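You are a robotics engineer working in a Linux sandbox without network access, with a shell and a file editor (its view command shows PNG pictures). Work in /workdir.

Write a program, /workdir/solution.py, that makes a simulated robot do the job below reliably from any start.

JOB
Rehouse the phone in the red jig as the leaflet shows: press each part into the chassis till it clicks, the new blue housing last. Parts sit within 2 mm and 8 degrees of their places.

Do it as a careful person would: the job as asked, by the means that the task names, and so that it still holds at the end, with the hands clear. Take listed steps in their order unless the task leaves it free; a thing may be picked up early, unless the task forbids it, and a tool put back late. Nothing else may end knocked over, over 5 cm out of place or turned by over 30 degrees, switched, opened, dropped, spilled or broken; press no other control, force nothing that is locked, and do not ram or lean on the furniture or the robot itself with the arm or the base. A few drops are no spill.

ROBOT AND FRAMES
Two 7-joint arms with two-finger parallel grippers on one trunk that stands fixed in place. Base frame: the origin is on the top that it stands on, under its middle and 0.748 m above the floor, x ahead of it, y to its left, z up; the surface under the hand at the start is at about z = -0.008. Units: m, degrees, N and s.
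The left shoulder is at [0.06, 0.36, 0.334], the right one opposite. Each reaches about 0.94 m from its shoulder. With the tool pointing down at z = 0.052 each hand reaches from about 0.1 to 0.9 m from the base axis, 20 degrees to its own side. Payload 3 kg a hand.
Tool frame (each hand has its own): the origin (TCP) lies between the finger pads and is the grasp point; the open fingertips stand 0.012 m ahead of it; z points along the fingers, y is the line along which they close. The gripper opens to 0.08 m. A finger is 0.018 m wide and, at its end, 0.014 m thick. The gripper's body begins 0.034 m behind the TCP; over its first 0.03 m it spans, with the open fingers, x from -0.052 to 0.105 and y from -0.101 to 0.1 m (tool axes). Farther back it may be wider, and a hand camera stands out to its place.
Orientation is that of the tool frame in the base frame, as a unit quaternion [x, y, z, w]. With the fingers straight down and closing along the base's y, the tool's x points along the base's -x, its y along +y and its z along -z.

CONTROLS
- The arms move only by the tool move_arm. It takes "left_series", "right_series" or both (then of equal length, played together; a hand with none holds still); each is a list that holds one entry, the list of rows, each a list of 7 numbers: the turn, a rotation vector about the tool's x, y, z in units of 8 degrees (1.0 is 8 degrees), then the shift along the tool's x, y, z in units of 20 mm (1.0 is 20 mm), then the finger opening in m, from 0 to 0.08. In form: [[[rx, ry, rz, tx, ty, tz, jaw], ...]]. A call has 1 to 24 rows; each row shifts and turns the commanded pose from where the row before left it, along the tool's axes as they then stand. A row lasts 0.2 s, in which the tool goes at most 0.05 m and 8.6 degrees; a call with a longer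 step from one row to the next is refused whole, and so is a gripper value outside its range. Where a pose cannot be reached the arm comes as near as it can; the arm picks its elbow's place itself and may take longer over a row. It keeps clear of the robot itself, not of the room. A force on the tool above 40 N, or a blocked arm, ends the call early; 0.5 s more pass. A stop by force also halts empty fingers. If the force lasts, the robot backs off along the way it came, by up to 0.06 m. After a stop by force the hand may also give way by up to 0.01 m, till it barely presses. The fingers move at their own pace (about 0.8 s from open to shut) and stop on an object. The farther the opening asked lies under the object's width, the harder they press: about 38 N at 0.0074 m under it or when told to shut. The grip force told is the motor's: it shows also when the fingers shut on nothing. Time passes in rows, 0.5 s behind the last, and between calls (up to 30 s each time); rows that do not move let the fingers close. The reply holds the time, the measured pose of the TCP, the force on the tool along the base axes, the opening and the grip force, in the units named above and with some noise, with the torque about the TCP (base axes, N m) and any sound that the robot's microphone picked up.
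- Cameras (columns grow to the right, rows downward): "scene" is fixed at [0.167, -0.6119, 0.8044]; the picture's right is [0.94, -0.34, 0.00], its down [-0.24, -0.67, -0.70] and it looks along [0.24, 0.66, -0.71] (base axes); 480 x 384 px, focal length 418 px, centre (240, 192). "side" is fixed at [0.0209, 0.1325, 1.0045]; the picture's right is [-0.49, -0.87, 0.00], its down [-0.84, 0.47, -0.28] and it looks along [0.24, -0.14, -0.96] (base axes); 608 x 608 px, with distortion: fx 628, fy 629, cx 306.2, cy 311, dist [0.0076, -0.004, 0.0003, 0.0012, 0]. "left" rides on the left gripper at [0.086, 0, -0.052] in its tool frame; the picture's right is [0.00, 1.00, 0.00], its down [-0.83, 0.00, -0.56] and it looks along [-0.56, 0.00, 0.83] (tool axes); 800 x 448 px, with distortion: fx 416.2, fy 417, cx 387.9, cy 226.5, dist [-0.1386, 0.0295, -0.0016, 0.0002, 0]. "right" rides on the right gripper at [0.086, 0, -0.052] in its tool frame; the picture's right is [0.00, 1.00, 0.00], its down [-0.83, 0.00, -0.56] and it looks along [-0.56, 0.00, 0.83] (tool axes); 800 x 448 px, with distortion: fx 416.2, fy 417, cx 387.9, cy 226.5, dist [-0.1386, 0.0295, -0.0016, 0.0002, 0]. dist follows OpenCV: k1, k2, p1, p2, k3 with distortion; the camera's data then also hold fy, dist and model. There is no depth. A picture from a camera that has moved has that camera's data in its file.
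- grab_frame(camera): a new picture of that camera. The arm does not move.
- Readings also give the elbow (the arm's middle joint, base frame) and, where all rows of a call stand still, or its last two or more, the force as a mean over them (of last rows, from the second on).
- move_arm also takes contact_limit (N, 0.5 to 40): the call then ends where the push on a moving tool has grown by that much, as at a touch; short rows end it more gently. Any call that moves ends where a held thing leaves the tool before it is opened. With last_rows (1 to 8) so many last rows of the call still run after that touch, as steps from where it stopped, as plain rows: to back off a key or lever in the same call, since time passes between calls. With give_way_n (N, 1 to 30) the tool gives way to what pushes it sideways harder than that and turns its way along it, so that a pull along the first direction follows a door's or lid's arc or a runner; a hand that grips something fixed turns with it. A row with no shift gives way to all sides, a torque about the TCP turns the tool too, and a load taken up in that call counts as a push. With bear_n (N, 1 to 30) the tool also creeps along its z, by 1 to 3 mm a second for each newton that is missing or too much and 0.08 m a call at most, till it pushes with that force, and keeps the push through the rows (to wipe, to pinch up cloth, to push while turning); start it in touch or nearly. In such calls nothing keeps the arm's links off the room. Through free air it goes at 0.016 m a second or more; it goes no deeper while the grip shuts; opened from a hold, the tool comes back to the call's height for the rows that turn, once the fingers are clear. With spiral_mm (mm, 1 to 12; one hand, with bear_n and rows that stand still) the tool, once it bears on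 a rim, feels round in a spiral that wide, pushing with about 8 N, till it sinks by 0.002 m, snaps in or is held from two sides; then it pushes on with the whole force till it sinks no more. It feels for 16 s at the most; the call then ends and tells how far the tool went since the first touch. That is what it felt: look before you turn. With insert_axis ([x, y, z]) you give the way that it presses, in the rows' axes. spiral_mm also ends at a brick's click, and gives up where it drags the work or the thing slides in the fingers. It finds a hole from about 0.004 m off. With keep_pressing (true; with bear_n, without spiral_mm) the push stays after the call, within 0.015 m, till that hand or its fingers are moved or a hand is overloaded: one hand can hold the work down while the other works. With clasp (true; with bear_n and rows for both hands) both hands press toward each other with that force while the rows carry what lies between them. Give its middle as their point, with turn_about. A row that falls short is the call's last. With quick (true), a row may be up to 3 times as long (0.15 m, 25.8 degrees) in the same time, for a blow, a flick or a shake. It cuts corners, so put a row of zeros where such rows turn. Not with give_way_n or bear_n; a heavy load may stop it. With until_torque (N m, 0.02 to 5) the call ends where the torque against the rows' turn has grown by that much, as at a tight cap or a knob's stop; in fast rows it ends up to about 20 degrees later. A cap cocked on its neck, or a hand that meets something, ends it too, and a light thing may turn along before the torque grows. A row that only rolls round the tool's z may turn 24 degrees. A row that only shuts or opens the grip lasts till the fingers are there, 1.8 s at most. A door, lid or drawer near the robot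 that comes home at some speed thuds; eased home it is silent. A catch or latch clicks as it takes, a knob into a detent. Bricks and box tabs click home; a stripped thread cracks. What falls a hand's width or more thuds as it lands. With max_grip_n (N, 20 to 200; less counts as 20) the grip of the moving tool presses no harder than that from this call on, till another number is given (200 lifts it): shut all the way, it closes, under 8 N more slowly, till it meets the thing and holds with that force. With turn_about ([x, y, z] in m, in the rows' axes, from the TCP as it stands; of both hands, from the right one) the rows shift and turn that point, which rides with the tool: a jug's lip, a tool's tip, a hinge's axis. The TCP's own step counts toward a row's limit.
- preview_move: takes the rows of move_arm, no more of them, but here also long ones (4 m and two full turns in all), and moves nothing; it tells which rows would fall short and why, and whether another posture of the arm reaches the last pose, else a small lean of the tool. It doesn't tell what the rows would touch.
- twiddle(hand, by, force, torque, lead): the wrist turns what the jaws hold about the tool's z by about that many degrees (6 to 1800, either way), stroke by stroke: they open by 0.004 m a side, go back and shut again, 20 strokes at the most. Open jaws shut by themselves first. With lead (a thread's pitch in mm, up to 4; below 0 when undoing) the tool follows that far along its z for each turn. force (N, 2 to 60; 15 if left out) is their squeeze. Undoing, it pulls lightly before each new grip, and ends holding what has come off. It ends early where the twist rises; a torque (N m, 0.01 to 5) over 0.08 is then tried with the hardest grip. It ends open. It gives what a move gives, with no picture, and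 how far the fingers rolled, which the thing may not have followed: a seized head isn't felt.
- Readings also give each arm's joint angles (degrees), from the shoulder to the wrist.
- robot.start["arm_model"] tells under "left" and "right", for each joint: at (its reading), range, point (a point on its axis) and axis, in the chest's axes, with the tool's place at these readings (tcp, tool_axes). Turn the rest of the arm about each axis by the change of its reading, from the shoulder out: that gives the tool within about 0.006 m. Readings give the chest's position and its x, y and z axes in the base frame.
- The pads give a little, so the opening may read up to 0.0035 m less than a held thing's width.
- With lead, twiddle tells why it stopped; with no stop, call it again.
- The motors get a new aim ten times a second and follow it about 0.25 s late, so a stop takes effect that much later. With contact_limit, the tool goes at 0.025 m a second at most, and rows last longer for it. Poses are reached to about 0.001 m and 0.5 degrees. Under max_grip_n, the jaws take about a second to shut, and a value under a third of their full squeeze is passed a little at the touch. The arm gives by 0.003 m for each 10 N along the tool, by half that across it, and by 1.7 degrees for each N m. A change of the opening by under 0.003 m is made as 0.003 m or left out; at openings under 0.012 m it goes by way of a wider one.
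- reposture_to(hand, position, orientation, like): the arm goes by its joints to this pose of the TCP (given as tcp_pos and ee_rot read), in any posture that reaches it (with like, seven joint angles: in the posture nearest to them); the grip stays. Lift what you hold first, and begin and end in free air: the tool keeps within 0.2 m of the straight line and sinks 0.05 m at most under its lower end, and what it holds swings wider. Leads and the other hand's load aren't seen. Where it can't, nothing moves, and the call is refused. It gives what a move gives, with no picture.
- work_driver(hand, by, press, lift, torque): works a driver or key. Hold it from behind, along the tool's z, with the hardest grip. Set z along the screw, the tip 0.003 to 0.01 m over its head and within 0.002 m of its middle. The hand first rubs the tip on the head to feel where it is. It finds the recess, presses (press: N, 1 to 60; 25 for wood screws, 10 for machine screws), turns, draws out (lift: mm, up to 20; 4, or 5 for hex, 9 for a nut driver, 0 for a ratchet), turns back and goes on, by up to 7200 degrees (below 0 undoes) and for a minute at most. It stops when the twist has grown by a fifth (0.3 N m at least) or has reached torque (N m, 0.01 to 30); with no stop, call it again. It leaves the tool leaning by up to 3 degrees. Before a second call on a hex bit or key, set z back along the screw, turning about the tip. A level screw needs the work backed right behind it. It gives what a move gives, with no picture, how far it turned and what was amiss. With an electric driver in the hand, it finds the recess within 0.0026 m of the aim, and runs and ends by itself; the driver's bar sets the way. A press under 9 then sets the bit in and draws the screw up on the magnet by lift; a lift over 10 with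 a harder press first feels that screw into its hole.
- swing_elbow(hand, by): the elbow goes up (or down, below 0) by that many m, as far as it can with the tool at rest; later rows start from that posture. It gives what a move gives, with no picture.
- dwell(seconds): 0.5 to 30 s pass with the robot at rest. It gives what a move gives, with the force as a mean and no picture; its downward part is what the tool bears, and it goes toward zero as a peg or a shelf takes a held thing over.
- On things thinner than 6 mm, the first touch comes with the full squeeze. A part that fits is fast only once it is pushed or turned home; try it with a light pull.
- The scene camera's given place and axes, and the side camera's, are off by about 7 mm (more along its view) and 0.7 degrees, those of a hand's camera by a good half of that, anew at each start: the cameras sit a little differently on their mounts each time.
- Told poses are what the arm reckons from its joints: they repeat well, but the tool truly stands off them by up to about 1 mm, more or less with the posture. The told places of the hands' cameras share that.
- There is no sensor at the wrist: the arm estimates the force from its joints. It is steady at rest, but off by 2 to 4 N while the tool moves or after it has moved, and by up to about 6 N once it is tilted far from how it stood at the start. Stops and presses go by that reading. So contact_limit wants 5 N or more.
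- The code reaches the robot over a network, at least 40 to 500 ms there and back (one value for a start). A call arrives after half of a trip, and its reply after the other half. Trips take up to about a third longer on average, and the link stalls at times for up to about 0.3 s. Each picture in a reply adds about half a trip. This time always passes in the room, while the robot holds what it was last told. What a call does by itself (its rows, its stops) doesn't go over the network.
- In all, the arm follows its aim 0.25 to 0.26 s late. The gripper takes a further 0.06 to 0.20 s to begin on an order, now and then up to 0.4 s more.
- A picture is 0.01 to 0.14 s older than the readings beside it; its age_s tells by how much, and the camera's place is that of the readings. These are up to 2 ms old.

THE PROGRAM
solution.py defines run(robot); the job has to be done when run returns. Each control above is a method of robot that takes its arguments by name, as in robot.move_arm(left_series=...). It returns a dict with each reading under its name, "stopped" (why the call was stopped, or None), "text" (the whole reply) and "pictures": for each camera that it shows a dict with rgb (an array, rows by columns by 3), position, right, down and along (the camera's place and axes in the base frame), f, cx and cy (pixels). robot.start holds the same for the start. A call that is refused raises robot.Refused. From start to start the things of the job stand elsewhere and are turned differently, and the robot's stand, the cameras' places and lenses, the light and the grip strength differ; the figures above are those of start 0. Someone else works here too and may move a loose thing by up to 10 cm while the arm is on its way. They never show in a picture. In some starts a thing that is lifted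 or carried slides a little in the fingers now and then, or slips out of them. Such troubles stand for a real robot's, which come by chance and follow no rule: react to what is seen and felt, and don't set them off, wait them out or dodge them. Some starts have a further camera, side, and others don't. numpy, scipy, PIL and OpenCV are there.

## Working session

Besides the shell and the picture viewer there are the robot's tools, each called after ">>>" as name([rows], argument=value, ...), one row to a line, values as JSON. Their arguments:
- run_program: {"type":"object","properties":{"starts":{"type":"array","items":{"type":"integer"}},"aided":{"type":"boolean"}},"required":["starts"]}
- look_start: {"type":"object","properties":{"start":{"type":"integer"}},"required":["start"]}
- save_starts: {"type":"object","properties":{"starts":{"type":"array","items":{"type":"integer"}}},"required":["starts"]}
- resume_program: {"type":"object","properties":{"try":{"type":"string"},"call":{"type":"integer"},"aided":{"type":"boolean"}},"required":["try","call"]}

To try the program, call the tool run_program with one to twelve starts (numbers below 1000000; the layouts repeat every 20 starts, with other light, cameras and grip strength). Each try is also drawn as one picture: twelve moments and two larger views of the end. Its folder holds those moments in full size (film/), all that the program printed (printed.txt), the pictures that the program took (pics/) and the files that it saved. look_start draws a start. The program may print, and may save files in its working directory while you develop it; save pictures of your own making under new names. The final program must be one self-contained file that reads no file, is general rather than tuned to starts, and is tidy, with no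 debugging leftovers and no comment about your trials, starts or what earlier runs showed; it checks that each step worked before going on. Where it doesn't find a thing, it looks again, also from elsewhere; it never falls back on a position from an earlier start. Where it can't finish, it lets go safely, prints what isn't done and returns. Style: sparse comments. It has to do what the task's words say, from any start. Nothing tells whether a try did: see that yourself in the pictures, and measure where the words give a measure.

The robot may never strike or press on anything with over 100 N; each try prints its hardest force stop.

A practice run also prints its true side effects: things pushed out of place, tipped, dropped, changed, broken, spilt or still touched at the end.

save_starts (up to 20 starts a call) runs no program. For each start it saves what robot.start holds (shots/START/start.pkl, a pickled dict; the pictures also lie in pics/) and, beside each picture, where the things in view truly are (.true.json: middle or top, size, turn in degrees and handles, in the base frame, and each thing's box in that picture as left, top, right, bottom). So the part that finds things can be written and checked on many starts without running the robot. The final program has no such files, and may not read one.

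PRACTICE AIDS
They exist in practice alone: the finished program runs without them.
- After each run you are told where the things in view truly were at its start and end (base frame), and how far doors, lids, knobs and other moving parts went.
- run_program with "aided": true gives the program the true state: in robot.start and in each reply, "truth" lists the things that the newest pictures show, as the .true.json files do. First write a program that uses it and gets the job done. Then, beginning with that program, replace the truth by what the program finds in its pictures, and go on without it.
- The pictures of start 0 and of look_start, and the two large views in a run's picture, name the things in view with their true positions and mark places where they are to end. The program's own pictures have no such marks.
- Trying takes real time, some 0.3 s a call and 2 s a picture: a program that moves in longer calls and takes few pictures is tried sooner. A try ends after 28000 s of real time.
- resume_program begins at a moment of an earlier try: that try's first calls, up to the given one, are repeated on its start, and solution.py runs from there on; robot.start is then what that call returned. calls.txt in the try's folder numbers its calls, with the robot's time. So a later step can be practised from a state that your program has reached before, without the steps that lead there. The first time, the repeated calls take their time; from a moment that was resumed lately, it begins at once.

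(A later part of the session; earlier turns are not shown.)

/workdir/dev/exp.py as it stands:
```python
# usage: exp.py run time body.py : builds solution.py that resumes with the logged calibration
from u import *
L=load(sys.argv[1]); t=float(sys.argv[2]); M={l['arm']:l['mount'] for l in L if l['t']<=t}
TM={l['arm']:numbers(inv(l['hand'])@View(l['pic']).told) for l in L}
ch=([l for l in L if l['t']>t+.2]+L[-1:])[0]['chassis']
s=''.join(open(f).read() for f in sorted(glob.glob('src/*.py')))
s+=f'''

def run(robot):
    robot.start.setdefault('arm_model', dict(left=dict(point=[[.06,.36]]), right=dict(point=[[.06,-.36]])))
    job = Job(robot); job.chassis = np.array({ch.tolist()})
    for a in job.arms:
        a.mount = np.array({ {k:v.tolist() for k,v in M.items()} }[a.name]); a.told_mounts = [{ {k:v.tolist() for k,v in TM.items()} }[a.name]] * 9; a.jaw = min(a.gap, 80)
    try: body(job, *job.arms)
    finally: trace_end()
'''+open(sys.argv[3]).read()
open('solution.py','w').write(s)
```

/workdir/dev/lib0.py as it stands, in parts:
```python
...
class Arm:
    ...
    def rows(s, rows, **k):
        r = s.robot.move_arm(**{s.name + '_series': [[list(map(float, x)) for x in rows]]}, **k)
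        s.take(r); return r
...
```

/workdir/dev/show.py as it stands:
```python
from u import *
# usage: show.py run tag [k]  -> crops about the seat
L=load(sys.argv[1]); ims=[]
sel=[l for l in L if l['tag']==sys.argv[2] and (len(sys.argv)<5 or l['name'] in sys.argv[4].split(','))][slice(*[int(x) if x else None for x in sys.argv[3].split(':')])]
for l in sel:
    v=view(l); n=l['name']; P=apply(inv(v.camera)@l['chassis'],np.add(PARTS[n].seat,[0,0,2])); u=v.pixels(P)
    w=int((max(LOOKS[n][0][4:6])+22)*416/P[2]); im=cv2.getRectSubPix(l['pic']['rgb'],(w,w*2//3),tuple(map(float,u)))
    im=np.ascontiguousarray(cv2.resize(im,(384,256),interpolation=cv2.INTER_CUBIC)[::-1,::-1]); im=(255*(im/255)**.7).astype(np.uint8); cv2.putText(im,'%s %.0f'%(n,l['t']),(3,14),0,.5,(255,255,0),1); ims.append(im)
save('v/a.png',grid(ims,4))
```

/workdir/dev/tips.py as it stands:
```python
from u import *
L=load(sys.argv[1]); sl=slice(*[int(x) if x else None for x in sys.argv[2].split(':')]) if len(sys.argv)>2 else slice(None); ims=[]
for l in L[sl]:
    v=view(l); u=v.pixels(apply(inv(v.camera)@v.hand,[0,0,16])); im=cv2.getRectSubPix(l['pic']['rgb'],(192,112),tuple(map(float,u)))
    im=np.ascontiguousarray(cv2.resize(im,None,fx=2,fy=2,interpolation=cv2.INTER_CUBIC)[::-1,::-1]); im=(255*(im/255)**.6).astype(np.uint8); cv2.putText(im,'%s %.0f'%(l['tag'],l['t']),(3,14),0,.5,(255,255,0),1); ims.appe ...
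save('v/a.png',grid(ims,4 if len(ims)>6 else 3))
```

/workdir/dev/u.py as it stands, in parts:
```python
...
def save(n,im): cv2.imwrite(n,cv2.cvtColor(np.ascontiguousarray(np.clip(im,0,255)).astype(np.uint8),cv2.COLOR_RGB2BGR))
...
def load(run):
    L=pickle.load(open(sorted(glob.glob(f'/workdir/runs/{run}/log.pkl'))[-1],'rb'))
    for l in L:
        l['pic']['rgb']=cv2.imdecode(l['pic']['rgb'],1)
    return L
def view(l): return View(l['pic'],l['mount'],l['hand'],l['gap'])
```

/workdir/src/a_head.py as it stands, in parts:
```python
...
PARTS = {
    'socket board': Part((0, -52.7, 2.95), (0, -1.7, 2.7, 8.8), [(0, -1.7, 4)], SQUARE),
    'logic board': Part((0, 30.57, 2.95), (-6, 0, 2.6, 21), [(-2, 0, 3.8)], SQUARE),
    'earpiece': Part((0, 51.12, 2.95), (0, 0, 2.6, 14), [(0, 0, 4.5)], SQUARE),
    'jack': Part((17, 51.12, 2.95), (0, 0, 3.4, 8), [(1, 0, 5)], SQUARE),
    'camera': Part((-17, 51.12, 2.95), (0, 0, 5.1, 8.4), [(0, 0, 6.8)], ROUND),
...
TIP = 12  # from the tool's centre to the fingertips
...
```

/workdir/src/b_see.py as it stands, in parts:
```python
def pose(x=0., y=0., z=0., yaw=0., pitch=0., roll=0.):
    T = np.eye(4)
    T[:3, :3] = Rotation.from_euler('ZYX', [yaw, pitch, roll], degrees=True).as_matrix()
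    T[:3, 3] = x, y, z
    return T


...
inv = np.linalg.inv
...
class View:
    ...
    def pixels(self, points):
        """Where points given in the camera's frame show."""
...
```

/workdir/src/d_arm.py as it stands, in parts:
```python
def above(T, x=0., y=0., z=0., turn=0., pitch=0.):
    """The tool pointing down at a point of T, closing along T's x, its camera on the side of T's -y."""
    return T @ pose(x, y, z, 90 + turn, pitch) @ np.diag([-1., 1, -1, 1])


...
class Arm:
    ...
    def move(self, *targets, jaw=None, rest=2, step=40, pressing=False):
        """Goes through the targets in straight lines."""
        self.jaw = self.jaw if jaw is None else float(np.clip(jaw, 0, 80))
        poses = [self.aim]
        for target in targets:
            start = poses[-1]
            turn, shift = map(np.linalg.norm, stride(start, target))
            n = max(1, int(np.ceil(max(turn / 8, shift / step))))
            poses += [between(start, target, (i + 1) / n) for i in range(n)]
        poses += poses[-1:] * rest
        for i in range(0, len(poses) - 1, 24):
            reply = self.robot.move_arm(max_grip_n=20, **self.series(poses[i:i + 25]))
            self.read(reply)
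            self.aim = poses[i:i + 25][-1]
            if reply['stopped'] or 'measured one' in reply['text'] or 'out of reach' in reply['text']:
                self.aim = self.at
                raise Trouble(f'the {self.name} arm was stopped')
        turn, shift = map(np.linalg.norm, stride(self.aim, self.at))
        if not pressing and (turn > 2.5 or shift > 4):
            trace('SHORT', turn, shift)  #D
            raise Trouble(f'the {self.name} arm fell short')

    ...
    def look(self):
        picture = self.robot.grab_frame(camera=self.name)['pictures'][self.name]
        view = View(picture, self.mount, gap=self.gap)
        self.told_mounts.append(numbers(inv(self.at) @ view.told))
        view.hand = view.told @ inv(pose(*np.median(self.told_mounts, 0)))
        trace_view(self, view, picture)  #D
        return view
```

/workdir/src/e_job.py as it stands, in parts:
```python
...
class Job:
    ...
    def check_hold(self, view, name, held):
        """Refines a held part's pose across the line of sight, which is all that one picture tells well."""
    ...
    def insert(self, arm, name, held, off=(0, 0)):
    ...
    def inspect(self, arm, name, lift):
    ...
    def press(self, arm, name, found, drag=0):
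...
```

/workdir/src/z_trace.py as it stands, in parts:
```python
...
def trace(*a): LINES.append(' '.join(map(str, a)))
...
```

```bash
cd /workdir && ls runs/016_start3/pics | tail -5; ls runs/016_start3/film; grep -E "==|sight|grip gap" runs/012_start3/trace.txt | cut -c1-150; python3 dev/tips.py 016_start3 -2:
```

```text
033_left.png
041_right.json
041_right.png
043_right.json
043_right.png
00_0s.png
01_7s.png
02_14s.png
03_21s.png
04_28s.png
05_35s.png
06_46s.png
07_54s.png
08_60s.png
09_65s.png
10_70s.png
11_74s.png
== socket board
  sight 0.6 [179.9  177.93   9.53 -96.39] [0.94 0.73] z over jig 3.68
  grip gap 8.0 [1.  1.  0.2] [0.65 0.31 0.23]
== logic board
  sight 0.79 [ 311.45 -122.96    9.58  -63.57] [0.94 0.94] z over jig 3.76
  grip gap 20.0 [0.5 0.3 4.5] [ 0.43 -0.02  0.18]
== earpiece
  sight 0.73 [ 285.44  137.75    8.98 -100.51] [0.91 0.96] z over jig 3.17
  grip gap 13.2 [ 1.8  0.9 -0.2] [ 0.1   0.34 -0.32]
== jack
  sight 0.91 [278.58  88.42   9.   -95.59] [0.96 1.  ] z over jig 3.15
  grip gap 6.8 [ 1.   0.8 -0.5] [ 0.7 -0.8  0.5]
== camera
  sight 0.82 [292.26 187.36   9.3  -97.93] [0.49 0.92] z over jig 3.34
  grip gap 6.8 [-0.6  0.7  0.7] [ 0.12 -0.28 -0.4 ]
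== motor
  sight 0.87 [238.6  194.96   8.96 -99.61] [1. 1.] z over jig 3.27
  grip gap 8.2 [0.4 0.3 0.4] [ 0.3  -0.01 -0.14]
== loudspeaker
  sight 0.78 [231.18 145.78   9.15 -99.34] [0.95 0.94] z over jig 3.29
  grip gap 27.2 [-0.2  0.8 -0.1] [ 0.16 -0.11  0.15]
== link strip
  sight 0.8 [ 195.66   96.08    9.05 -101.56] [0.75 0.83] z over jig 3.09
  grip gap 8.4 [0.2 0.6 0.2] [-0.01  0.13 -0.15]
== battery
  sight 0.89 [ 198.77 -187.67    9.64  -60.48] [0.96 0.93] z over jig 3.71
  grip gap 39.2 [0.1 2.3 0.8] [ 0.29  0.25 -0.36]
== shield
  sight 0.77 [ 258.87 -153.6     9.87  -58.58] [0.99 1.  ] z over jig 3.26
  grip gap 50.8 [-0.1  0.7  2.2] [-0.48 -0.42  0.07]
== housing
  sight 0.65 [ 298.55 -239.14    9.55  -62.65] [0.78 0.81] z over jig 2.50
  grip gap 57.4 [-0.8  1.5  0.9] [-0.11  0.1  -0.05]
```

View /workdir/runs/016_start3/film.png

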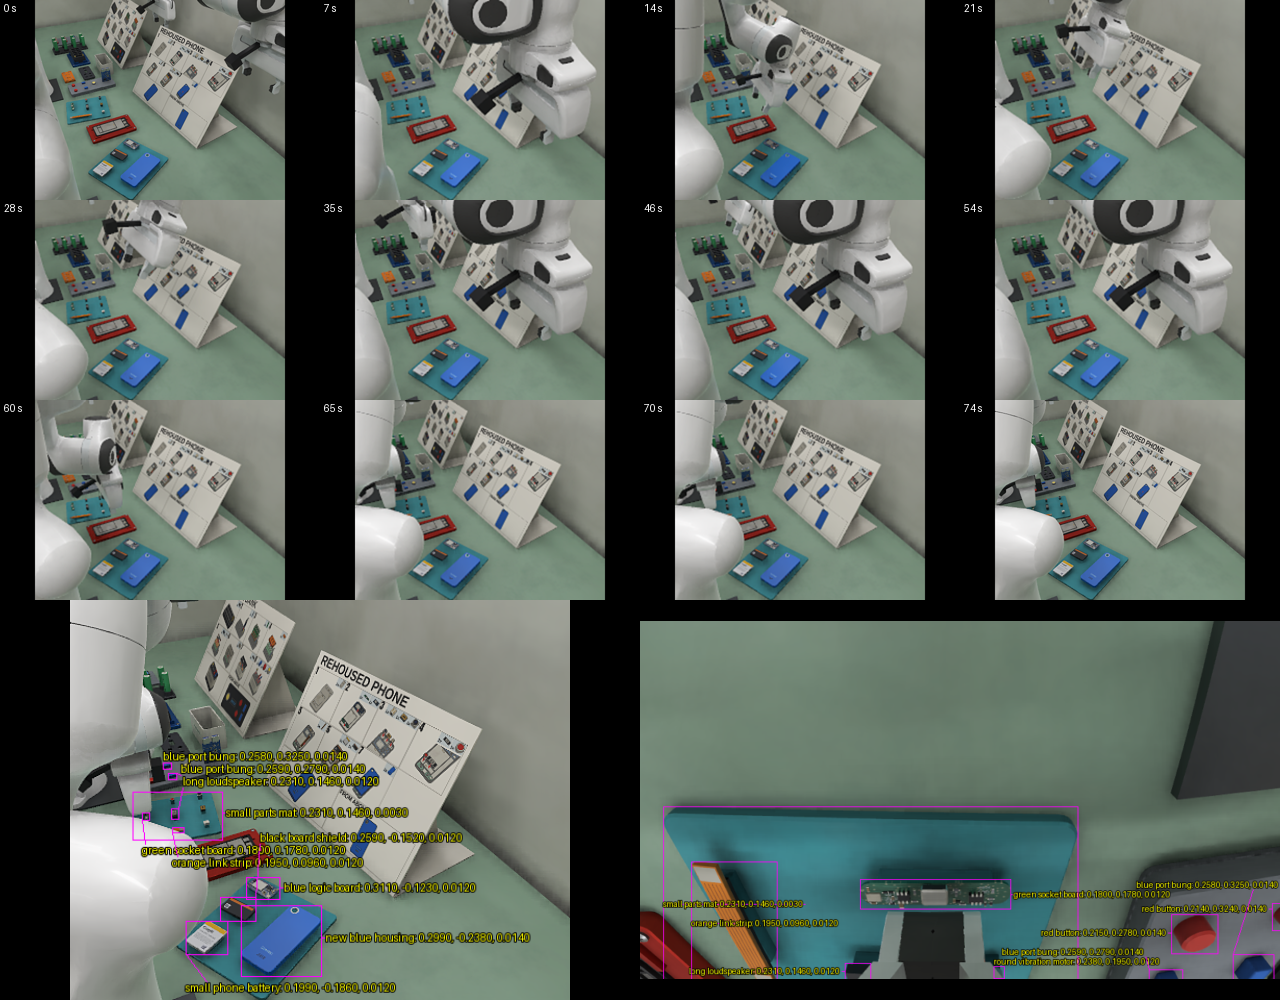

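```bash
cd /workdir && sed -i 's/max_grip_n=20, /max_grip_n=getattr(self, "squeeze", 20), /' src/d_arm.py && cat > /tmp/b1.py <<'EOF'
def body(self, L, R):
    name = 'earpiece'; arm = R; arm.jaw = 6
    x, y, tip, width = PARTS[name].grip
    arm.move(pose(z=20) @ arm.aim)
    P = []
    for i in range(6):
        r = self.robot.grab_frame(camera='right'); 
        r2 = self.robot.dwell(seconds=.5)
        P.append([*r['pictures']['right']['position'], *r.get('right_tcp_pos', [0,0,0]), *r2['right_tcp_pos']])
    trace((np.array(P) - np.mean(P, 0)) * 1000)
    held = inv(above(np.eye(4), x, y, tip + TIP))
    held, _ = self.check_hold(arm.look(), name, held)
    for off in (.7, 0), (0, -.7), (1.1, 0), (0, -1.1), (0, 1.0), (-1.5, 0):
        trace('OFF', off)
        self.insert(arm, name, held, off)
        for drag in 0, 1.5, 2.5:
            if self.press(arm, name, self.inspect(arm, name, 1.5), drag): break
        found = self.inspect(arm, name, 0)
        arm.squeeze = 200
        arm.grip(20)
        grip = above(found, x, y, 2.2 + TIP)
        arm.move(pose(z=8) @ grip, grip, step=10); arm.grip(0); trace('gap', arm.gap)
        arm.sounds.clear()
        arm.move(pose(z=9) @ grip, step=1.5, pressing=True); trace(arm.sounds)
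        arm.squeeze = 20
        arm.move(pose(z=22) @ grip)
        held, _ = self.check_hold(arm.look(), name, inv(grip) @ found)
EOF
python3 dev/exp.py 012_start3 217.2 /tmp/b1.py
```

```text
(no output)
```

>>> resume_program(try="012_start3", call=167)

```text
start 3: the program crashed; ended at 256 s after 42 calls; force stops 1, the hardest at 40 N; side effects: none; picture: runs/017_start3/film.png
truly, at the start (base frame, m): blue logic board middle [0.311, -0.123, 0.012], turned -63.0 degrees; green socket board middle [0.18, 0.178, 0.012], turned -96.0 degrees; square camera middle [0.292, 0.187, 0.013], turned -98.0 degrees; gold earpiece middle [0.285, 0.138, 0.012], turned -100.0 degrees; white headphone jack middle [0.278, 0.088, 0.012], turned -95.0 degrees; round vibration motor middle [0.238, 0.195, 0.012], turned -97.0 degrees; long loudspeaker middle [0.231, 0.146, 0.012], turned -99.0 degrees; orange link strip middle [0.195, 0.096, 0.012], turned -101.0 degrees; black board shield middle [0.259, -0.152, 0.012], turned -58.0 degrees; small phone battery middle [0.199, -0.186, 0.012], turned -60.0 degrees; new blue housing middle [0.299, -0.238, 0.014], turned -62.0 degrees; blue charging board middle [0.356, 0.302, 0.039], turned -89.0 degrees; white sleeve middle [0.386, 0.438, 0.027], turned -89.0 degrees; phone leaflet middle [0.561, -0.005, 0.129], turned -81.0 degrees; power bank leaflet middle [0.551, 0.612, 0.129], turned -89.0 degrees; silver torch lens middle [0.298, 0.302, 0.014], turned -89.0 degrees
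truly, at the end (base frame, m): blue logic board middle [0.309, -0.007, 0.011], turned -89.0 degrees; green socket board middle [0.226, -0.009, 0.011], turned -89.0 degrees; square camera middle [0.292, 0.187, 0.013], turned -98.0 degrees; gold earpiece middle [0.33, -0.007, 0.011], turned -89.0 degrees; white headphone jack middle [0.278, 0.088, 0.012], turned -95.0 degrees; round vibration motor middle [0.238, 0.195, 0.012], turned -97.0 degrees; long loudspeaker middle [0.231, 0.146, 0.012], turned -99.0 degrees; orange link strip middle [0.195, 0.096, 0.012], turned -101.0 degrees; black board shield middle [0.259, -0.152, 0.012], turned -58.0 degrees; small phone battery middle [0.199, -0.186, 0.012], turned -60.0 degrees; new blue housing middle [0.299, -0.238, 0.014], turned -62.0 degrees; stripped phone chassis middle [0.279, -0.008, 0.009], turned -89.0 degrees; small parts mat middle [0.231, 0.146, 0.003], turned -98.0 degrees; large parts mat middle [0.276, -0.198, 0.007], turned -60.0 degrees; phone leaflet middle [0.561, -0.005, 0.129], turned -81.0 degrees; blue port bung middle [0.259, 0.279, 0.014], turned -89.0 degrees
Traceback (most recent call last):
  File "solution.py", line 632, in run
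    try: body(job, *job.arms)
         ~~~~^^^^^^^^^^^^^^^^
  File "solution.py", line 657, in body
    arm.move(pose(z=9) @ grip, step=1.5, pressing=True); trace(arm.sounds)
    ~~~~~~~~^^^^^^^^^^^^^^^^^^^^^^^^^^^^^^^^^^^^^^^^^^^
  File "solution.py", line 348, in move
    raise Trouble(f'the {self.name} arm was stopped')
<run_path>.Trouble: the right arm was stopped
```

```bash
cd /workdir && cut -c1-220 $(ls -d runs/*/ | tail -1)trace.txt | head -90
```

```text
[[-0.02  0.    0.08  0.    0.    0.    0.07  0.    0.  ]
 [ 0.08  0.   -0.02  0.    0.    0.   -0.03  0.    0.  ]
 [-0.02  0.   -0.02  0.    0.    0.   -0.03  0.    0.  ]
 [-0.02  0.   -0.02  0.    0.    0.    0.07  0.    0.  ]
 [-0.02  0.   -0.02  0.    0.    0.   -0.03  0.    0.  ]
 [-0.02  0.   -0.02  0.    0.    0.   -0.03  0.    0.  ]]
  held [-0.03  0.18  0.24] [0.1] [1.]
OFF (0.7, 0)
  chassis [ 0.21 -0.67  0.08 -0.17] [0.86]
   settle 8 [-0.1   0.2  -0.25 -0.01  0.34 -0.12]
  down [ 0.91 -0.09  1.65 -0.01 -0.12  0.34] [1.9 2.5 0.3]
  inspect [ 0.01 -0.41  1.5  -0.45] [0.78] chassis [ 0.33 -0.1  -0.25  0.19] [0.85]
   >> 245.1 ['heard: snap'] [0.2 0.4 9.4]
  press 1.2/8.2 0.2/9.4 ['heard: snap']
  inspect [-0.03 -0.07 -0.   -0.67] [0.73] chassis [-0.39 -0.09  0.06  0.02] [0.87]
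gap 12.8
   >> 255.6 ['stopped in row 8 (right hand): the held thing left the tool; the commanded pose is now the measured one'] [1.1 1.3 0.4]
```

```bash
cd /workdir && cat > /tmp/b1.py <<'EOF'
def body(self, L, R):
    name = 'earpiece'; arm = R; arm.jaw = 6
    x, y, tip, width = PARTS[name].grip
    arm.move(pose(z=20) @ arm.aim)
    held = inv(above(np.eye(4), x, y, tip + TIP))
    held, _ = self.check_hold(arm.look(), name, held)
    for off, go in ((1, 0), 0), ((-1, 0), 0), ((0, 1), 0), ((0, -1), 0), ((2, 0), 1), ((1.5, 0), 1), ((1.1, 0), 1), ((.7, 0), 1):
        trace('OFF', off)
        self.insert(arm, name, held, off)
        found = self.inspect(arm, name, 1.5)
        if go:
            ok = self.press(arm, name, found, 0)
            found = self.inspect(arm, name, 0 if ok else 1.5)
            if ok: break
        arm.grip(20)
        grip = above(found, x, y, 2.6 + TIP)
        arm.move(pose(z=8) @ grip, grip, step=10); arm.grip(6); trace('gap', arm.gap)
        arm.move(pose(z=4) @ grip, pose(z=22) @ grip)
        held, _ = self.check_hold(arm.look(), name, inv(grip) @ found)
EOF
python3 dev/exp.py 012_start3 217.2 /tmp/b1.py
```

```text
(no output)
```

>>> resume_program(try="012_start3", call=167)

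```text
start 3: the program ran to its end; ended at 329 s after 110 calls; force stops 0; side effects: none; picture: runs/018_start3/film.png
truly, at the start (base frame, m): blue logic board middle [0.311, -0.123, 0.012], turned -63.0 degrees; green socket board middle [0.18, 0.178, 0.012], turned -96.0 degrees; square camera middle [0.292, 0.187, 0.013], turned -98.0 degrees; gold earpiece middle [0.285, 0.138, 0.012], turned -100.0 degrees; white headphone jack middle [0.278, 0.088, 0.012], turned -95.0 degrees; round vibration motor middle [0.238, 0.195, 0.012], turned -97.0 degrees; long loudspeaker middle [0.231, 0.146, 0.012], turned -99.0 degrees; orange link strip middle [0.195, 0.096, 0.012], turned -101.0 degrees; black board shield middle [0.259, -0.152, 0.012], turned -58.0 degrees; small phone battery middle [0.199, -0.186, 0.012], turned -60.0 degrees; new blue housing middle [0.299, -0.238, 0.014], turned -62.0 degrees; blue charging board middle [0.356, 0.302, 0.039], turned -89.0 degrees; white sleeve middle [0.386, 0.438, 0.027], turned -89.0 degrees; phone leaflet middle [0.561, -0.005, 0.129], turned -81.0 degrees; power bank leaflet middle [0.551, 0.612, 0.129], turned -89.0 degrees; silver torch lens middle [0.298, 0.302, 0.014], turned -89.0 degrees
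truly, at the end (base frame, m): blue logic board middle [0.309, -0.007, 0.011], turned -89.0 degrees; green socket board middle [0.226, -0.009, 0.011], turned -89.0 degrees; square camera middle [0.292, 0.187, 0.013], turned -98.0 degrees; gold earpiece middle [0.33, -0.007, 0.011], turned -90.0 degrees; white headphone jack middle [0.278, 0.088, 0.012], turned -95.0 degrees; round vibration motor middle [0.238, 0.195, 0.012], turned -97.0 degrees; long loudspeaker middle [0.231, 0.146, 0.012], turned -99.0 degrees; orange link strip middle [0.195, 0.096, 0.012], turned -101.0 degrees; black board shield middle [0.259, -0.152, 0.012], turned -58.0 degrees; small phone battery middle [0.199, -0.186, 0.012], turned -60.0 degrees; new blue housing middle [0.299, -0.238, 0.014], turned -62.0 degrees; stripped phone chassis middle [0.279, -0.008, 0.009], turned -89.0 degrees; small parts mat middle [0.231, 0.146, 0.003], turned -98.0 degrees; large parts mat middle [0.276, -0.198, 0.007], turned -60.0 degrees; phone leaflet middle [0.561, -0.005, 0.129], turned -81.0 degrees; blue port bung middle [0.259, 0.279, 0.014], turned -89.0 degrees
```

```bash
cd /workdir && cut -c1-220 $(ls -d runs/*/ | tail -1)trace.txt | grep -v -E "settle|gap" | head -90; python3 dev/show.py $(ls runs | tail -1) inspect :
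```

```text
  held [-0.03  0.18  0.24] [0.1] [1.]
OFF (1, 0)
  chassis [ 0.45 -0.49  0.07 -0.16] [0.87]
  down [ 0.82  0.18  1.77  0.44 -0.23 -0.23] [1.8 3.7 0.5]
  inspect [ 0.11 -0.44  1.5  -0.29] [0.75] chassis [-0.08  0.39  0.12  0.15] [0.84]
  held [-0.03 -0.04 -0.05] [-0.28] [0.93]
OFF (-1, 0)
  chassis [ 0.16 -0.08 -0.37 -0.02] [0.86]
  down [-0.89  0.21  2.42 -0.08  0.   -0.11] [ 0.5  1.3 -0.1]
  inspect [ 0.03 -0.32  1.5  -0.56] [0.76] chassis [-0.61 -0.14  0.28  0.29] [0.84]
  held [-0.03  0.17  0.22] [-0.59] [1.]
OFF (0, 1)
  chassis [ 0.33 -0.02 -0.28 -0.03] [0.85]
  down [-0.06  1.1   2.3  -0.08  0.    0.  ] [-0.5  0.4  0.3]
  inspect [-0.06 -0.68  1.5  -0.16] [0.83] chassis [-0.01  0.3   0.05 -0.22] [0.84]
  held [-0.03  0.35  0.48] [0.49] [1.]
OFF (0, -1)
  chassis [-0.25 -0.17  0.01 -0.15] [0.85]
  down [-0.15 -0.95  2.2  -0.12  0.    0.  ] [0.2 0.8 0. ]
  inspect [ 0.12 -0.56  1.5  -1.33] [0.7] chassis [-0.16 -0.61  0.3   0.03] [0.87]
  held [-0.02  0.32  0.43] [0.52] [1.]
OFF (2, 0)
  chassis [ 0.2   0.25 -0.04 -0.11] [0.88]
  down [ 1.57  0.2   2.39 -0.12  0.35 -0.23] [0.6 4.8 0.5]
  inspect [-0.13 -0.41  1.5  -0.76] [0.77] chassis [ 0.32 -0.17 -0.21  0.12] [0.84]
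   >> 325.5 ['heard: snap'] [0.3 1.7 4.3]
  press 1.4/9.1 0.2/4.3 ['heard: snap']
  inspect [-0.02 -0.08 -0.   -1.23] [0.79] chassis [-0.4   0.34 -0.07 -0.07] [0.88]
```

View /workdir/v/a.png

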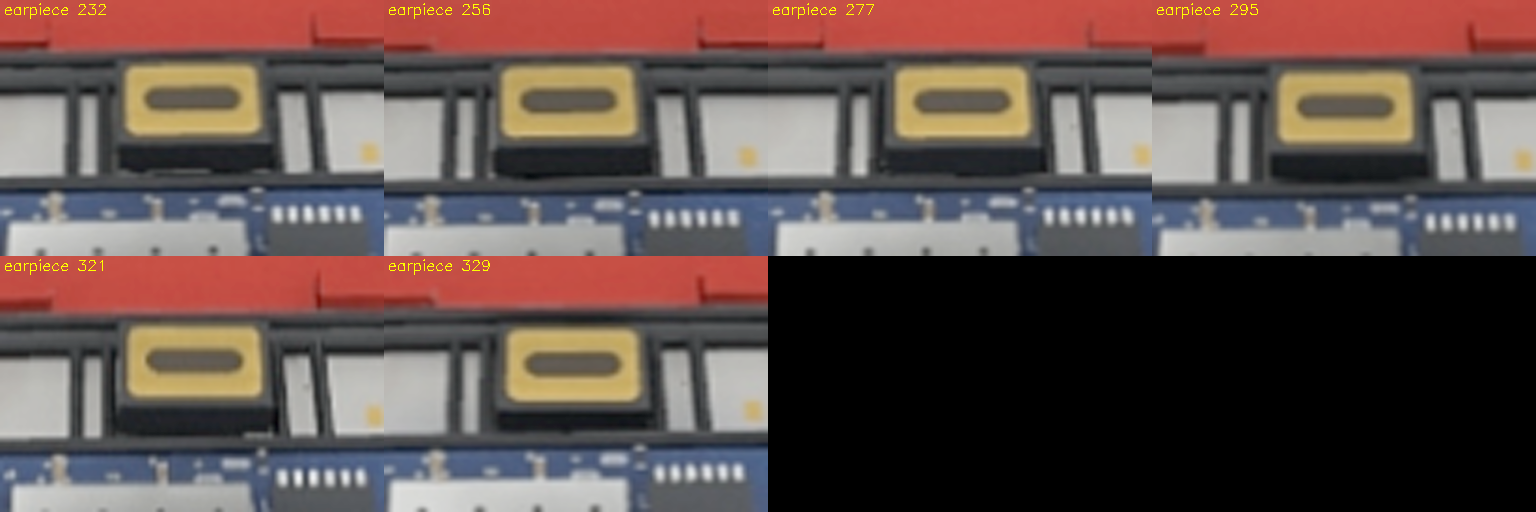

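```bash
cd /workdir && cat dev/lay.py | head -40; python3 -c "
import pickle
L=pickle.load(open('dev/layouts.pkl','rb')); print(type(L), len(L)); x=L[0]; print(x if not isinstance(x,dict) else {k:v for k,v in list(x.items())[:30]})
s=pickle.load(open('shots/0/start.pkl','rb')); print(s['arm_model']['right'])" | cut -c1-2500
```

```text
import json,glob
from vis import *
KEY={'blue logic board':'logic','green socket board':'socket','square camera':'camera','gold earpiece':'earpiece','white headphone jack':'jack','round vibration motor':'motor','long loudspeaker':'speaker','orange link strip':'strip','black board shield':'shield','small phone battery':'battery','new blue housing':'housing','stripped phone chassis':'chassis','phone leaflet':'leaflet','blue charging board':'charger','peg holder':'peg','white sleeve':'sleeve'}
def layout(s):
    d={}
    for f in glob.glob(f'shots/{s}/pics/*.true.json'):
        for t in json.load(open(f))['things']:
            if t['name'] in KEY: d[KEY[t['name']]]=(np.array([*np.array(t['centre'][:2])*1000,t['foot_top_z'][0]*1000,t['yaw']]),np.array(t['size'])*1000)
    st=pickle.load(open(f'shots/{s}/start.pkl','rb')); z=d['battery'][0][2]-3; best=None
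    for c in ('scene','side'):
        v=View(st['pictures'][c]); im=v.rect(np.array([280,-150,z,0]),400,800,1).astype(np.float32)
        red=((im[...,0]-im[...,1])/(im.sum(2)+20)>.15).astype(np.uint8)
        for k in cv2.findContours(cv2.morphologyEx(red,cv2.MORPH_CLOSE,np.ones((9,9))),cv2.RETR_EXTERNAL,cv2.CHAIN_APPROX_NONE)[0]:
            (x,y),(w,h),a=cv2.minAreaRect(k)
            if w<h: w,h,a=h,w,a-90
            e=abs(w-160)+abs(h-95)
            if best is None or e<best[0]: best=(e,np.array([80+x,250-y,z,-a-90]))
    d['chassis']=(best[1],np.array([58,123,6]))
    return d
if __name__=='__main__':
    ims=[]; A={}
    for s in range(20):
        d=A[s]=layout(s); im=np.full((290,480,3),255,np.uint8); y0=500 if s!=19 else 200
        px=lambda p:np.stack([(y0-p[...,1])/2,(560-p[...,0])/2],-1).astype(np.int32)
        for k,(p,z) in d.items():
            cv2.polylines(im,[px(place(p,np.array([[1,1,0],[1,-1,0],[-1,-1,0],[-1,1,0]])*z/2))],True,(255,0,0) if k=='chassis' else (0,0,255) if k in('charger','leaflet','sleeve') else (0,0,0),1)
        for c in ((60,360),(60,-360),(0,0)): cv2.circle(im,tuple(map(int,px(np.array(c)))),32,(90,90,90),-1)
        cv2.putText(im,str(s),(5,20),0,.7,(0,0,0),2); ims.append(im)
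        print(s,np.round(d['chassis'][0]), 'leaf front', np.round(place(d['leaflet'][0],np.array([0,-96,0]))[:2]) if 'leaflet' in d else None,'charger in jig', np.round(place([0,0,0,-d['chassis'][0][3]],d['charger'][0][:3]-d['chassis'][0][:3])))
    pickle.dump(A,open('dev/layouts.pkl','wb'))
    save('v/a.png',grid(ims,4))
<class 'dict'> 20
{'logic': (array([ 300., -160.,    5., -104.]), array([51., 27.,  4.])), 'socket': (array([242., 191.,   5., -85.]), array([51., 11.,  4.])), 'camera': (array([351., 222.,   5., -87.]), array([10., 10.,  7.])), 'earpiece': (array([353., 172.,   5., -89.]), array([14., 10.,  5.])), 'jack': (array([356., 122.,   5., -84.]), array([ 8., 10.,  5.])), 'motor': (array([296., 219.,   5., -86.]), array([10., 10.,  4.])), 'speaker': (array([299., 169.,   5., -88.]), array([28., 10.,  5.])), 'strip': (array([273., 113.,   5., -90.]), array([ 9., 79.,  4.])), 'shield': (array([ 241., -149.,    5.,  -99.]), array([51., 27.,  5.])), 'battery': (array([ 174., -136.,    5., -101.]), array([40., 48.,  6.])), 'housing': (array([ 216., -240.,    5., -103.]), array([ 58., 123.,   8.])), 'leaflet': (array([529., 156.,  -8., -80.]), array([420., 193., 265.])), 'chassis': (array([289.99484253,  -1.85162354,   2.        , -83.92753601]), array([ 58, 123,   6])), 'charger': (array([339., 316.,  -4., -84.]), array([ 7., 40., 77.]))}
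{'at': [6.75, -14.52, 8.97, 150.22, 3.31, 44.26, 13.24], 'range': [[-164.0, 164.0], [-99.0, 99.0], [-164.0, 164.0], [6.0, 174.0], [-164.0, 164.0], [-33.0, 179.0], [-209.0, 119.0]], 'point': [[0.06, -0.36, 0.0], [0.06, -0.36, 0.0], [-0.0187, -0.3693, 0.3059], [0.0581, -0.3473, 0.3264], [0.3752, -0.2685, 0.1084], [0.3752, -0.2685, 0.1084], [0.4608, -0.2485, 0.0012]], 'axis': [[0.0, 0.0, 1.0], [-0.1176, 0.9931, 0.0], [-0.249, -0.0295, 0.9681], [-0.2661, 0.9632, -0.0391], [0.6786, 0.1584, -0.7172], [-0.2261, 0.9741, 0.0012], [-0.0017, 0.0008, -1.0]], 'slides': [False, False, False, False, False, False, False], 'tcp': [0.4606, -0.2485, -0.0988], 'tool_axes': [[-1.0, 0.003, 0.0017], [0.003, 1.0, 0.0008], [-0.0017, 0.0008, -1.0]]}
```

```bash
cd /workdir && cat > /tmp/t.py <<'EOF'
import pickle, numpy as np
L=pickle.load(open('dev/layouts.pkl','rb'))
N=['socket','earpiece','jack','camera','motor','speaker','strip','logic','battery','shield','housing']
print('   jig            top bot | ',' '.join(n[:7].ljust(7) for n in N))
for s,d in L.items():
    c=d['chassis'][0]; u=np.array([-np.sin(np.radians(c[3])),np.cos(np.radians(c[3]))])
    r=lambda p:'%3d/%3d'%tuple(np.hypot(p[0]-60,p[1]-b) for b in (360,-360))
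    print('%2d'%s,'%d,%d,%d'%(c[0],c[1],c[3]),r(c[:2]+51*u),r(c[:2]-54*u),'|',' '.join(r(d[n][0]) if n in d else '   -   ' for n in N))
for s in 4,14,19: print(s,{k:v[0][[0,1,3]].round().astype(int).tolist() for k,v in L[s].items()})
EOF
python3 /tmp/t.py
```

```text
   jig            top bot |  socket  earpiec jack    camera  motor   speaker strip   logic   battery shield  housing
 0 289,-1,-83 453/459 407/394 | 248/580 348/607 379/565 322/650 274/625 305/580 326/518 572/312 508/251 540/277 619/196
 1 286,-1,-84 451/456 405/392 | 287/618 399/626 417/580 386/673 332/656 348/607 346/547 525/334 542/219 530/279 623/246
 2 268,50,-88 401/487 347/437 | 167/600 267/602 298/554 242/649 193/635 224/586 246/527 485/388 464/296 472/343 563/280
 3 282,-24,-88 471/433 421/374 | 218/551 316/546 348/498 289/594 242/582 273/534 296/475 544/345 563/222 549/287 643/268
 4 225,47,-91 381/460 330/424 | 145/575 221/536 261/486 186/586 147/590 189/540 228/492 530/260 490/231 508/238 596/146
 5 275,15,-94 438/457 376/412 | 205/573 308/567 337/520 284/616 235/605 263/555 281/497 554/389 488/310 520/349 599/275
 6 227,-58,-96 476/368 427/328 | 299/506 391/530 427/488 359/574 317/549 353/504 380/443 620/275 576/185 597/228 684/170
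 7 299,59,-96 421/505 348/464 | 217/645 329/647 346/600 317/695 263/681 276/631 276/573 573/350 473/316 525/328 582/236
 8 309,42,-90 437/501 372/447 | 230/623 341/621 361/573 328/670 275/656 290/607 292/548 501/375 437/321 467/345 548/259
 9 273,48,-86 406/489 352/435 | 222/607 318/652    -       -       -    276/618 303/557 537/351 449/318 494/330 560/238
10 305,-21,-84 479/453 431/383 | 302/544 402/571 434/530 375/613 328/588 359/544 379/483 572/342 584/218 574/284 669/267
11 305,-15,-85 474/457 425/390 | 289/547 378/593 415/557 344/631    -    342/558 371/498 541/336 511/248 524/291 614/227
12 292,-12,-86 466/450 416/387 | 243/528 322/560 362/519 285/601 249/574 291/531 326/469 587/334 536/246 560/290 644/225
13 273,37,-91 417/476 358/430 | 171/571 246/592 287/550 209/637 173/614 215/568 254/507 522/309 488/247 502/274 591/193
14 267,-7,-95 452/432 392/389 | 221/549 321/542 352/493 294/590 247/579 278/530 298/473 590/263 490/259 541/254 599/159
15 316,-6,-86 475/470 421/404 | 232/546 325/559 360/514 295/605 250/586 286/539 312/478 641/350 546/284 595/314 657/234
16 297,9,-90 454/468 396/412 | 251/567 348/597 381/556 319/639 274/613 307/568 331/507 558/309 547/208 549/259 643/208
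17 318,34,-93 451/498 381/447 | 259/613 371/615 390/568 358/662 304/648 320/600 320/541 569/378 513/288 539/333 622/268
18 294,-39,-90 490/428 438/367 | 255/535 360/526 388/478 337/574 287/564 314/515 329/459 584/299 517/241 550/266 628/183
19 313,-412,-84 826/308 802/207 | 590/173 642/242 690/224 595/269 578/228 626/195 673/144 952/313 899/207 926/262 1008/316
4 {'logic': [212, -148, -101], 'socket': [65, 215, -101], 'camera': [178, 215, -103], 'earpiece': [167, 166, -105], 'jack': [156, 117, -100], 'motor': [124, 227, -102], 'speaker': [113, 178, -104], 'strip': [74, 132, -106], 'shield': [153, -140, -96], 'battery': [84, -130, -98], 'housing': [132, -232, -100], 'leaflet': [509, -19, -86], 'charger': [317, 323, -92], 'sleeve': [355, 457, -92], 'peg': [249, 327, -92], 'chassis': [226, 48, -92]}
14 {'logic': [265, -194, -128], 'socket': [183, 176, -98], 'camera': [295, 182, -100], 'earpiece': [287, 133, -102], 'jack': [278, 83, -97], 'motor': [241, 191, -99], 'speaker': [233, 142, -101], 'strip': [196, 94, -103], 'shield': [216, -159, -123], 'battery': [159, -120, -125], 'housing': [155, -232, -127], 'leaflet': [505, -35, -108], 'charger': [384, 275, -96], 'peg': [317, 284, -96], 'chassis': [267, -7, -96]}
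19 {'logic': [301, -561, -106], 'socket': [164, -221, -88], 'camera': [274, -196, -90], 'earpiece': [274, -246, -92], 'jack': [275, -296, -87], 'motor': [219, -196, -89], 'speaker': [219, -246, -91], 'strip': [192, -300, -93], 'shield': [243, -548, -101], 'battery': [176, -532, -103], 'housing': [214, -637, -105], 'charger': [366, -87, -86], 'sleeve': [387, 50, -86], 'chassis': [314, -413, -85]}
```

```bash
cd /workdir && cat > dev/s1.py <<'EOF'
from u import *
def relief(a, b):
    """Points on what two views show; the second is the first moved along the picture's rows."""
    if (inv(a.camera) @ b.camera)[0, 3] < 0:
        a, b = b, a
    u, v = np.meshgrid(np.arange(-560, 440), np.arange(-230, 230))
    rays = np.stack([u, v, 0 * u + 420], -1) / 420
    base = (inv(a.camera) @ b.camera)[:3, 3]
    axes = a.camera[:3, :3] @ Rotation.align_vectors([base], [[1, 0, 0]])[0].as_matrix()
    images = [cv2.remap(w.image, w.pixels(rays @ axes.T @ w.camera[:3, :3]).astype(np.float32), None, cv2.INTER_LINEAR).astype(np.uint8) for w in (a, b)]
    shift = cv2.StereoSGBM_create(32, 128, 5, P1=600, P2=2400, disp12MaxDiff=1, uniquenessRatio=20, speckleWindowSize=100, speckleRange=1).compute(*images) / 16
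    good = (shift > 32) & (abs(cv2.Sobel(images[0], cv2.CV_32F, 1, 0)).max(2) > 60)
    return a.camera[:3, 3] + rays[good] @ axes.T * (420 * np.linalg.norm(base) / shift[good])[:, None], images[0]
L=[l for l in load(sys.argv[1]) if l['tag']=='survey']; ims=[]
for i in 0,2:
    t=time.time(); P,im=relief(view(L[i]),view(L[i+1])); print(time.time()-t,len(P))
    z0=L[i]['chassis'][2,3]; P=P[np.argsort(P[:,2])]
    m=np.zeros((460,640,3),np.uint8); c=cv2.applyColorMap(np.clip((P[:,2]-z0+20)*2,0,255).astype(np.uint8)[:,None],cv2.COLORMAP_JET)[:,0,::-1]
    y0=520 if i==0 else 150
    r=(500-P[:,0]).astype(int); k=(y0-P[:,1]).astype(int); ok=(r>=0)&(r<460)&(k>=0)&(k<640)&(P[:,2]<250); m[r[ok],k[ok]]=c[ok]
    ims.append(np.hstack([im[::-1,:120:-1],m]))
save('v/a.png',np.vstack(ims))
EOF
python3 dev/s1.py 016_start3
```

```text
0.35726046562194824 17365
0.26938295364379883 26833
```

View /workdir/v/a.png

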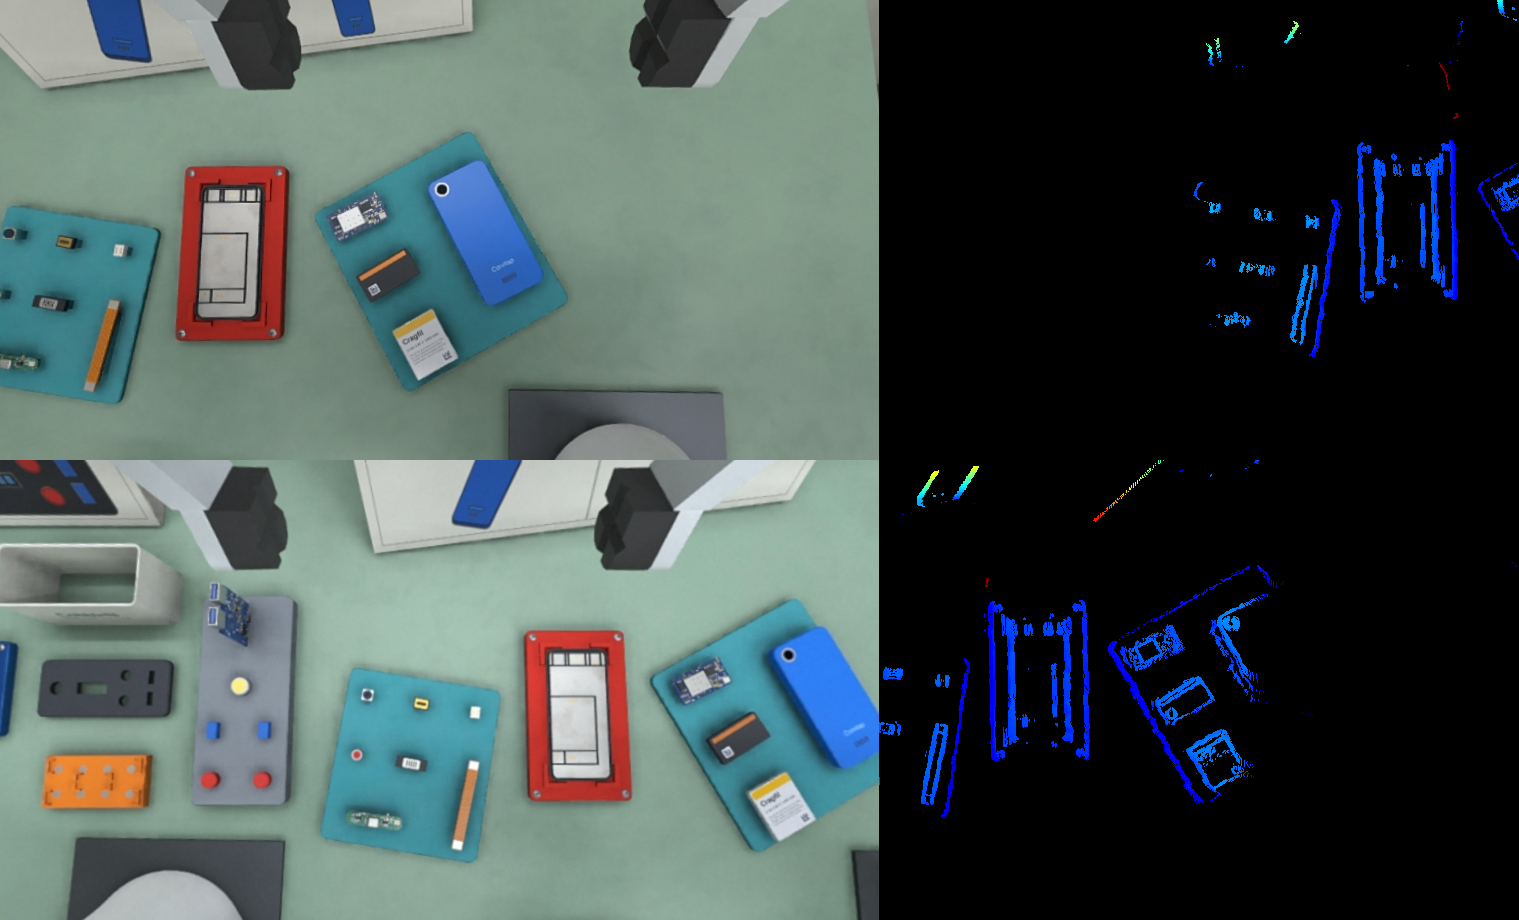

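```bash
cd /workdir && sed -i 's/y0=520 if i==0 else 150/y0=560 if i else 150/; s/ims.append(np.hstack.*/ims.append(m)/; s/np.vstack(ims)/np.hstack(ims)/' dev/s1.py && cat >> dev/s1.py <<'EOF'
Q=P[(abs(P[:,0]-356)<30)&(abs(P[:,1]-302)<20)&(P[:,2]>50)]; print(len(Q),np.percentile(Q,[1,50,99],axis=0))
EOF
python3 dev/s1.py 016_start3
```

```text
0.30552101135253906 17365
0.2532517910003662 26833
531 [[338.06 288.8   50.84]
 [355.09 297.92  75.55]
 [378.28 303.    78.03]]
```

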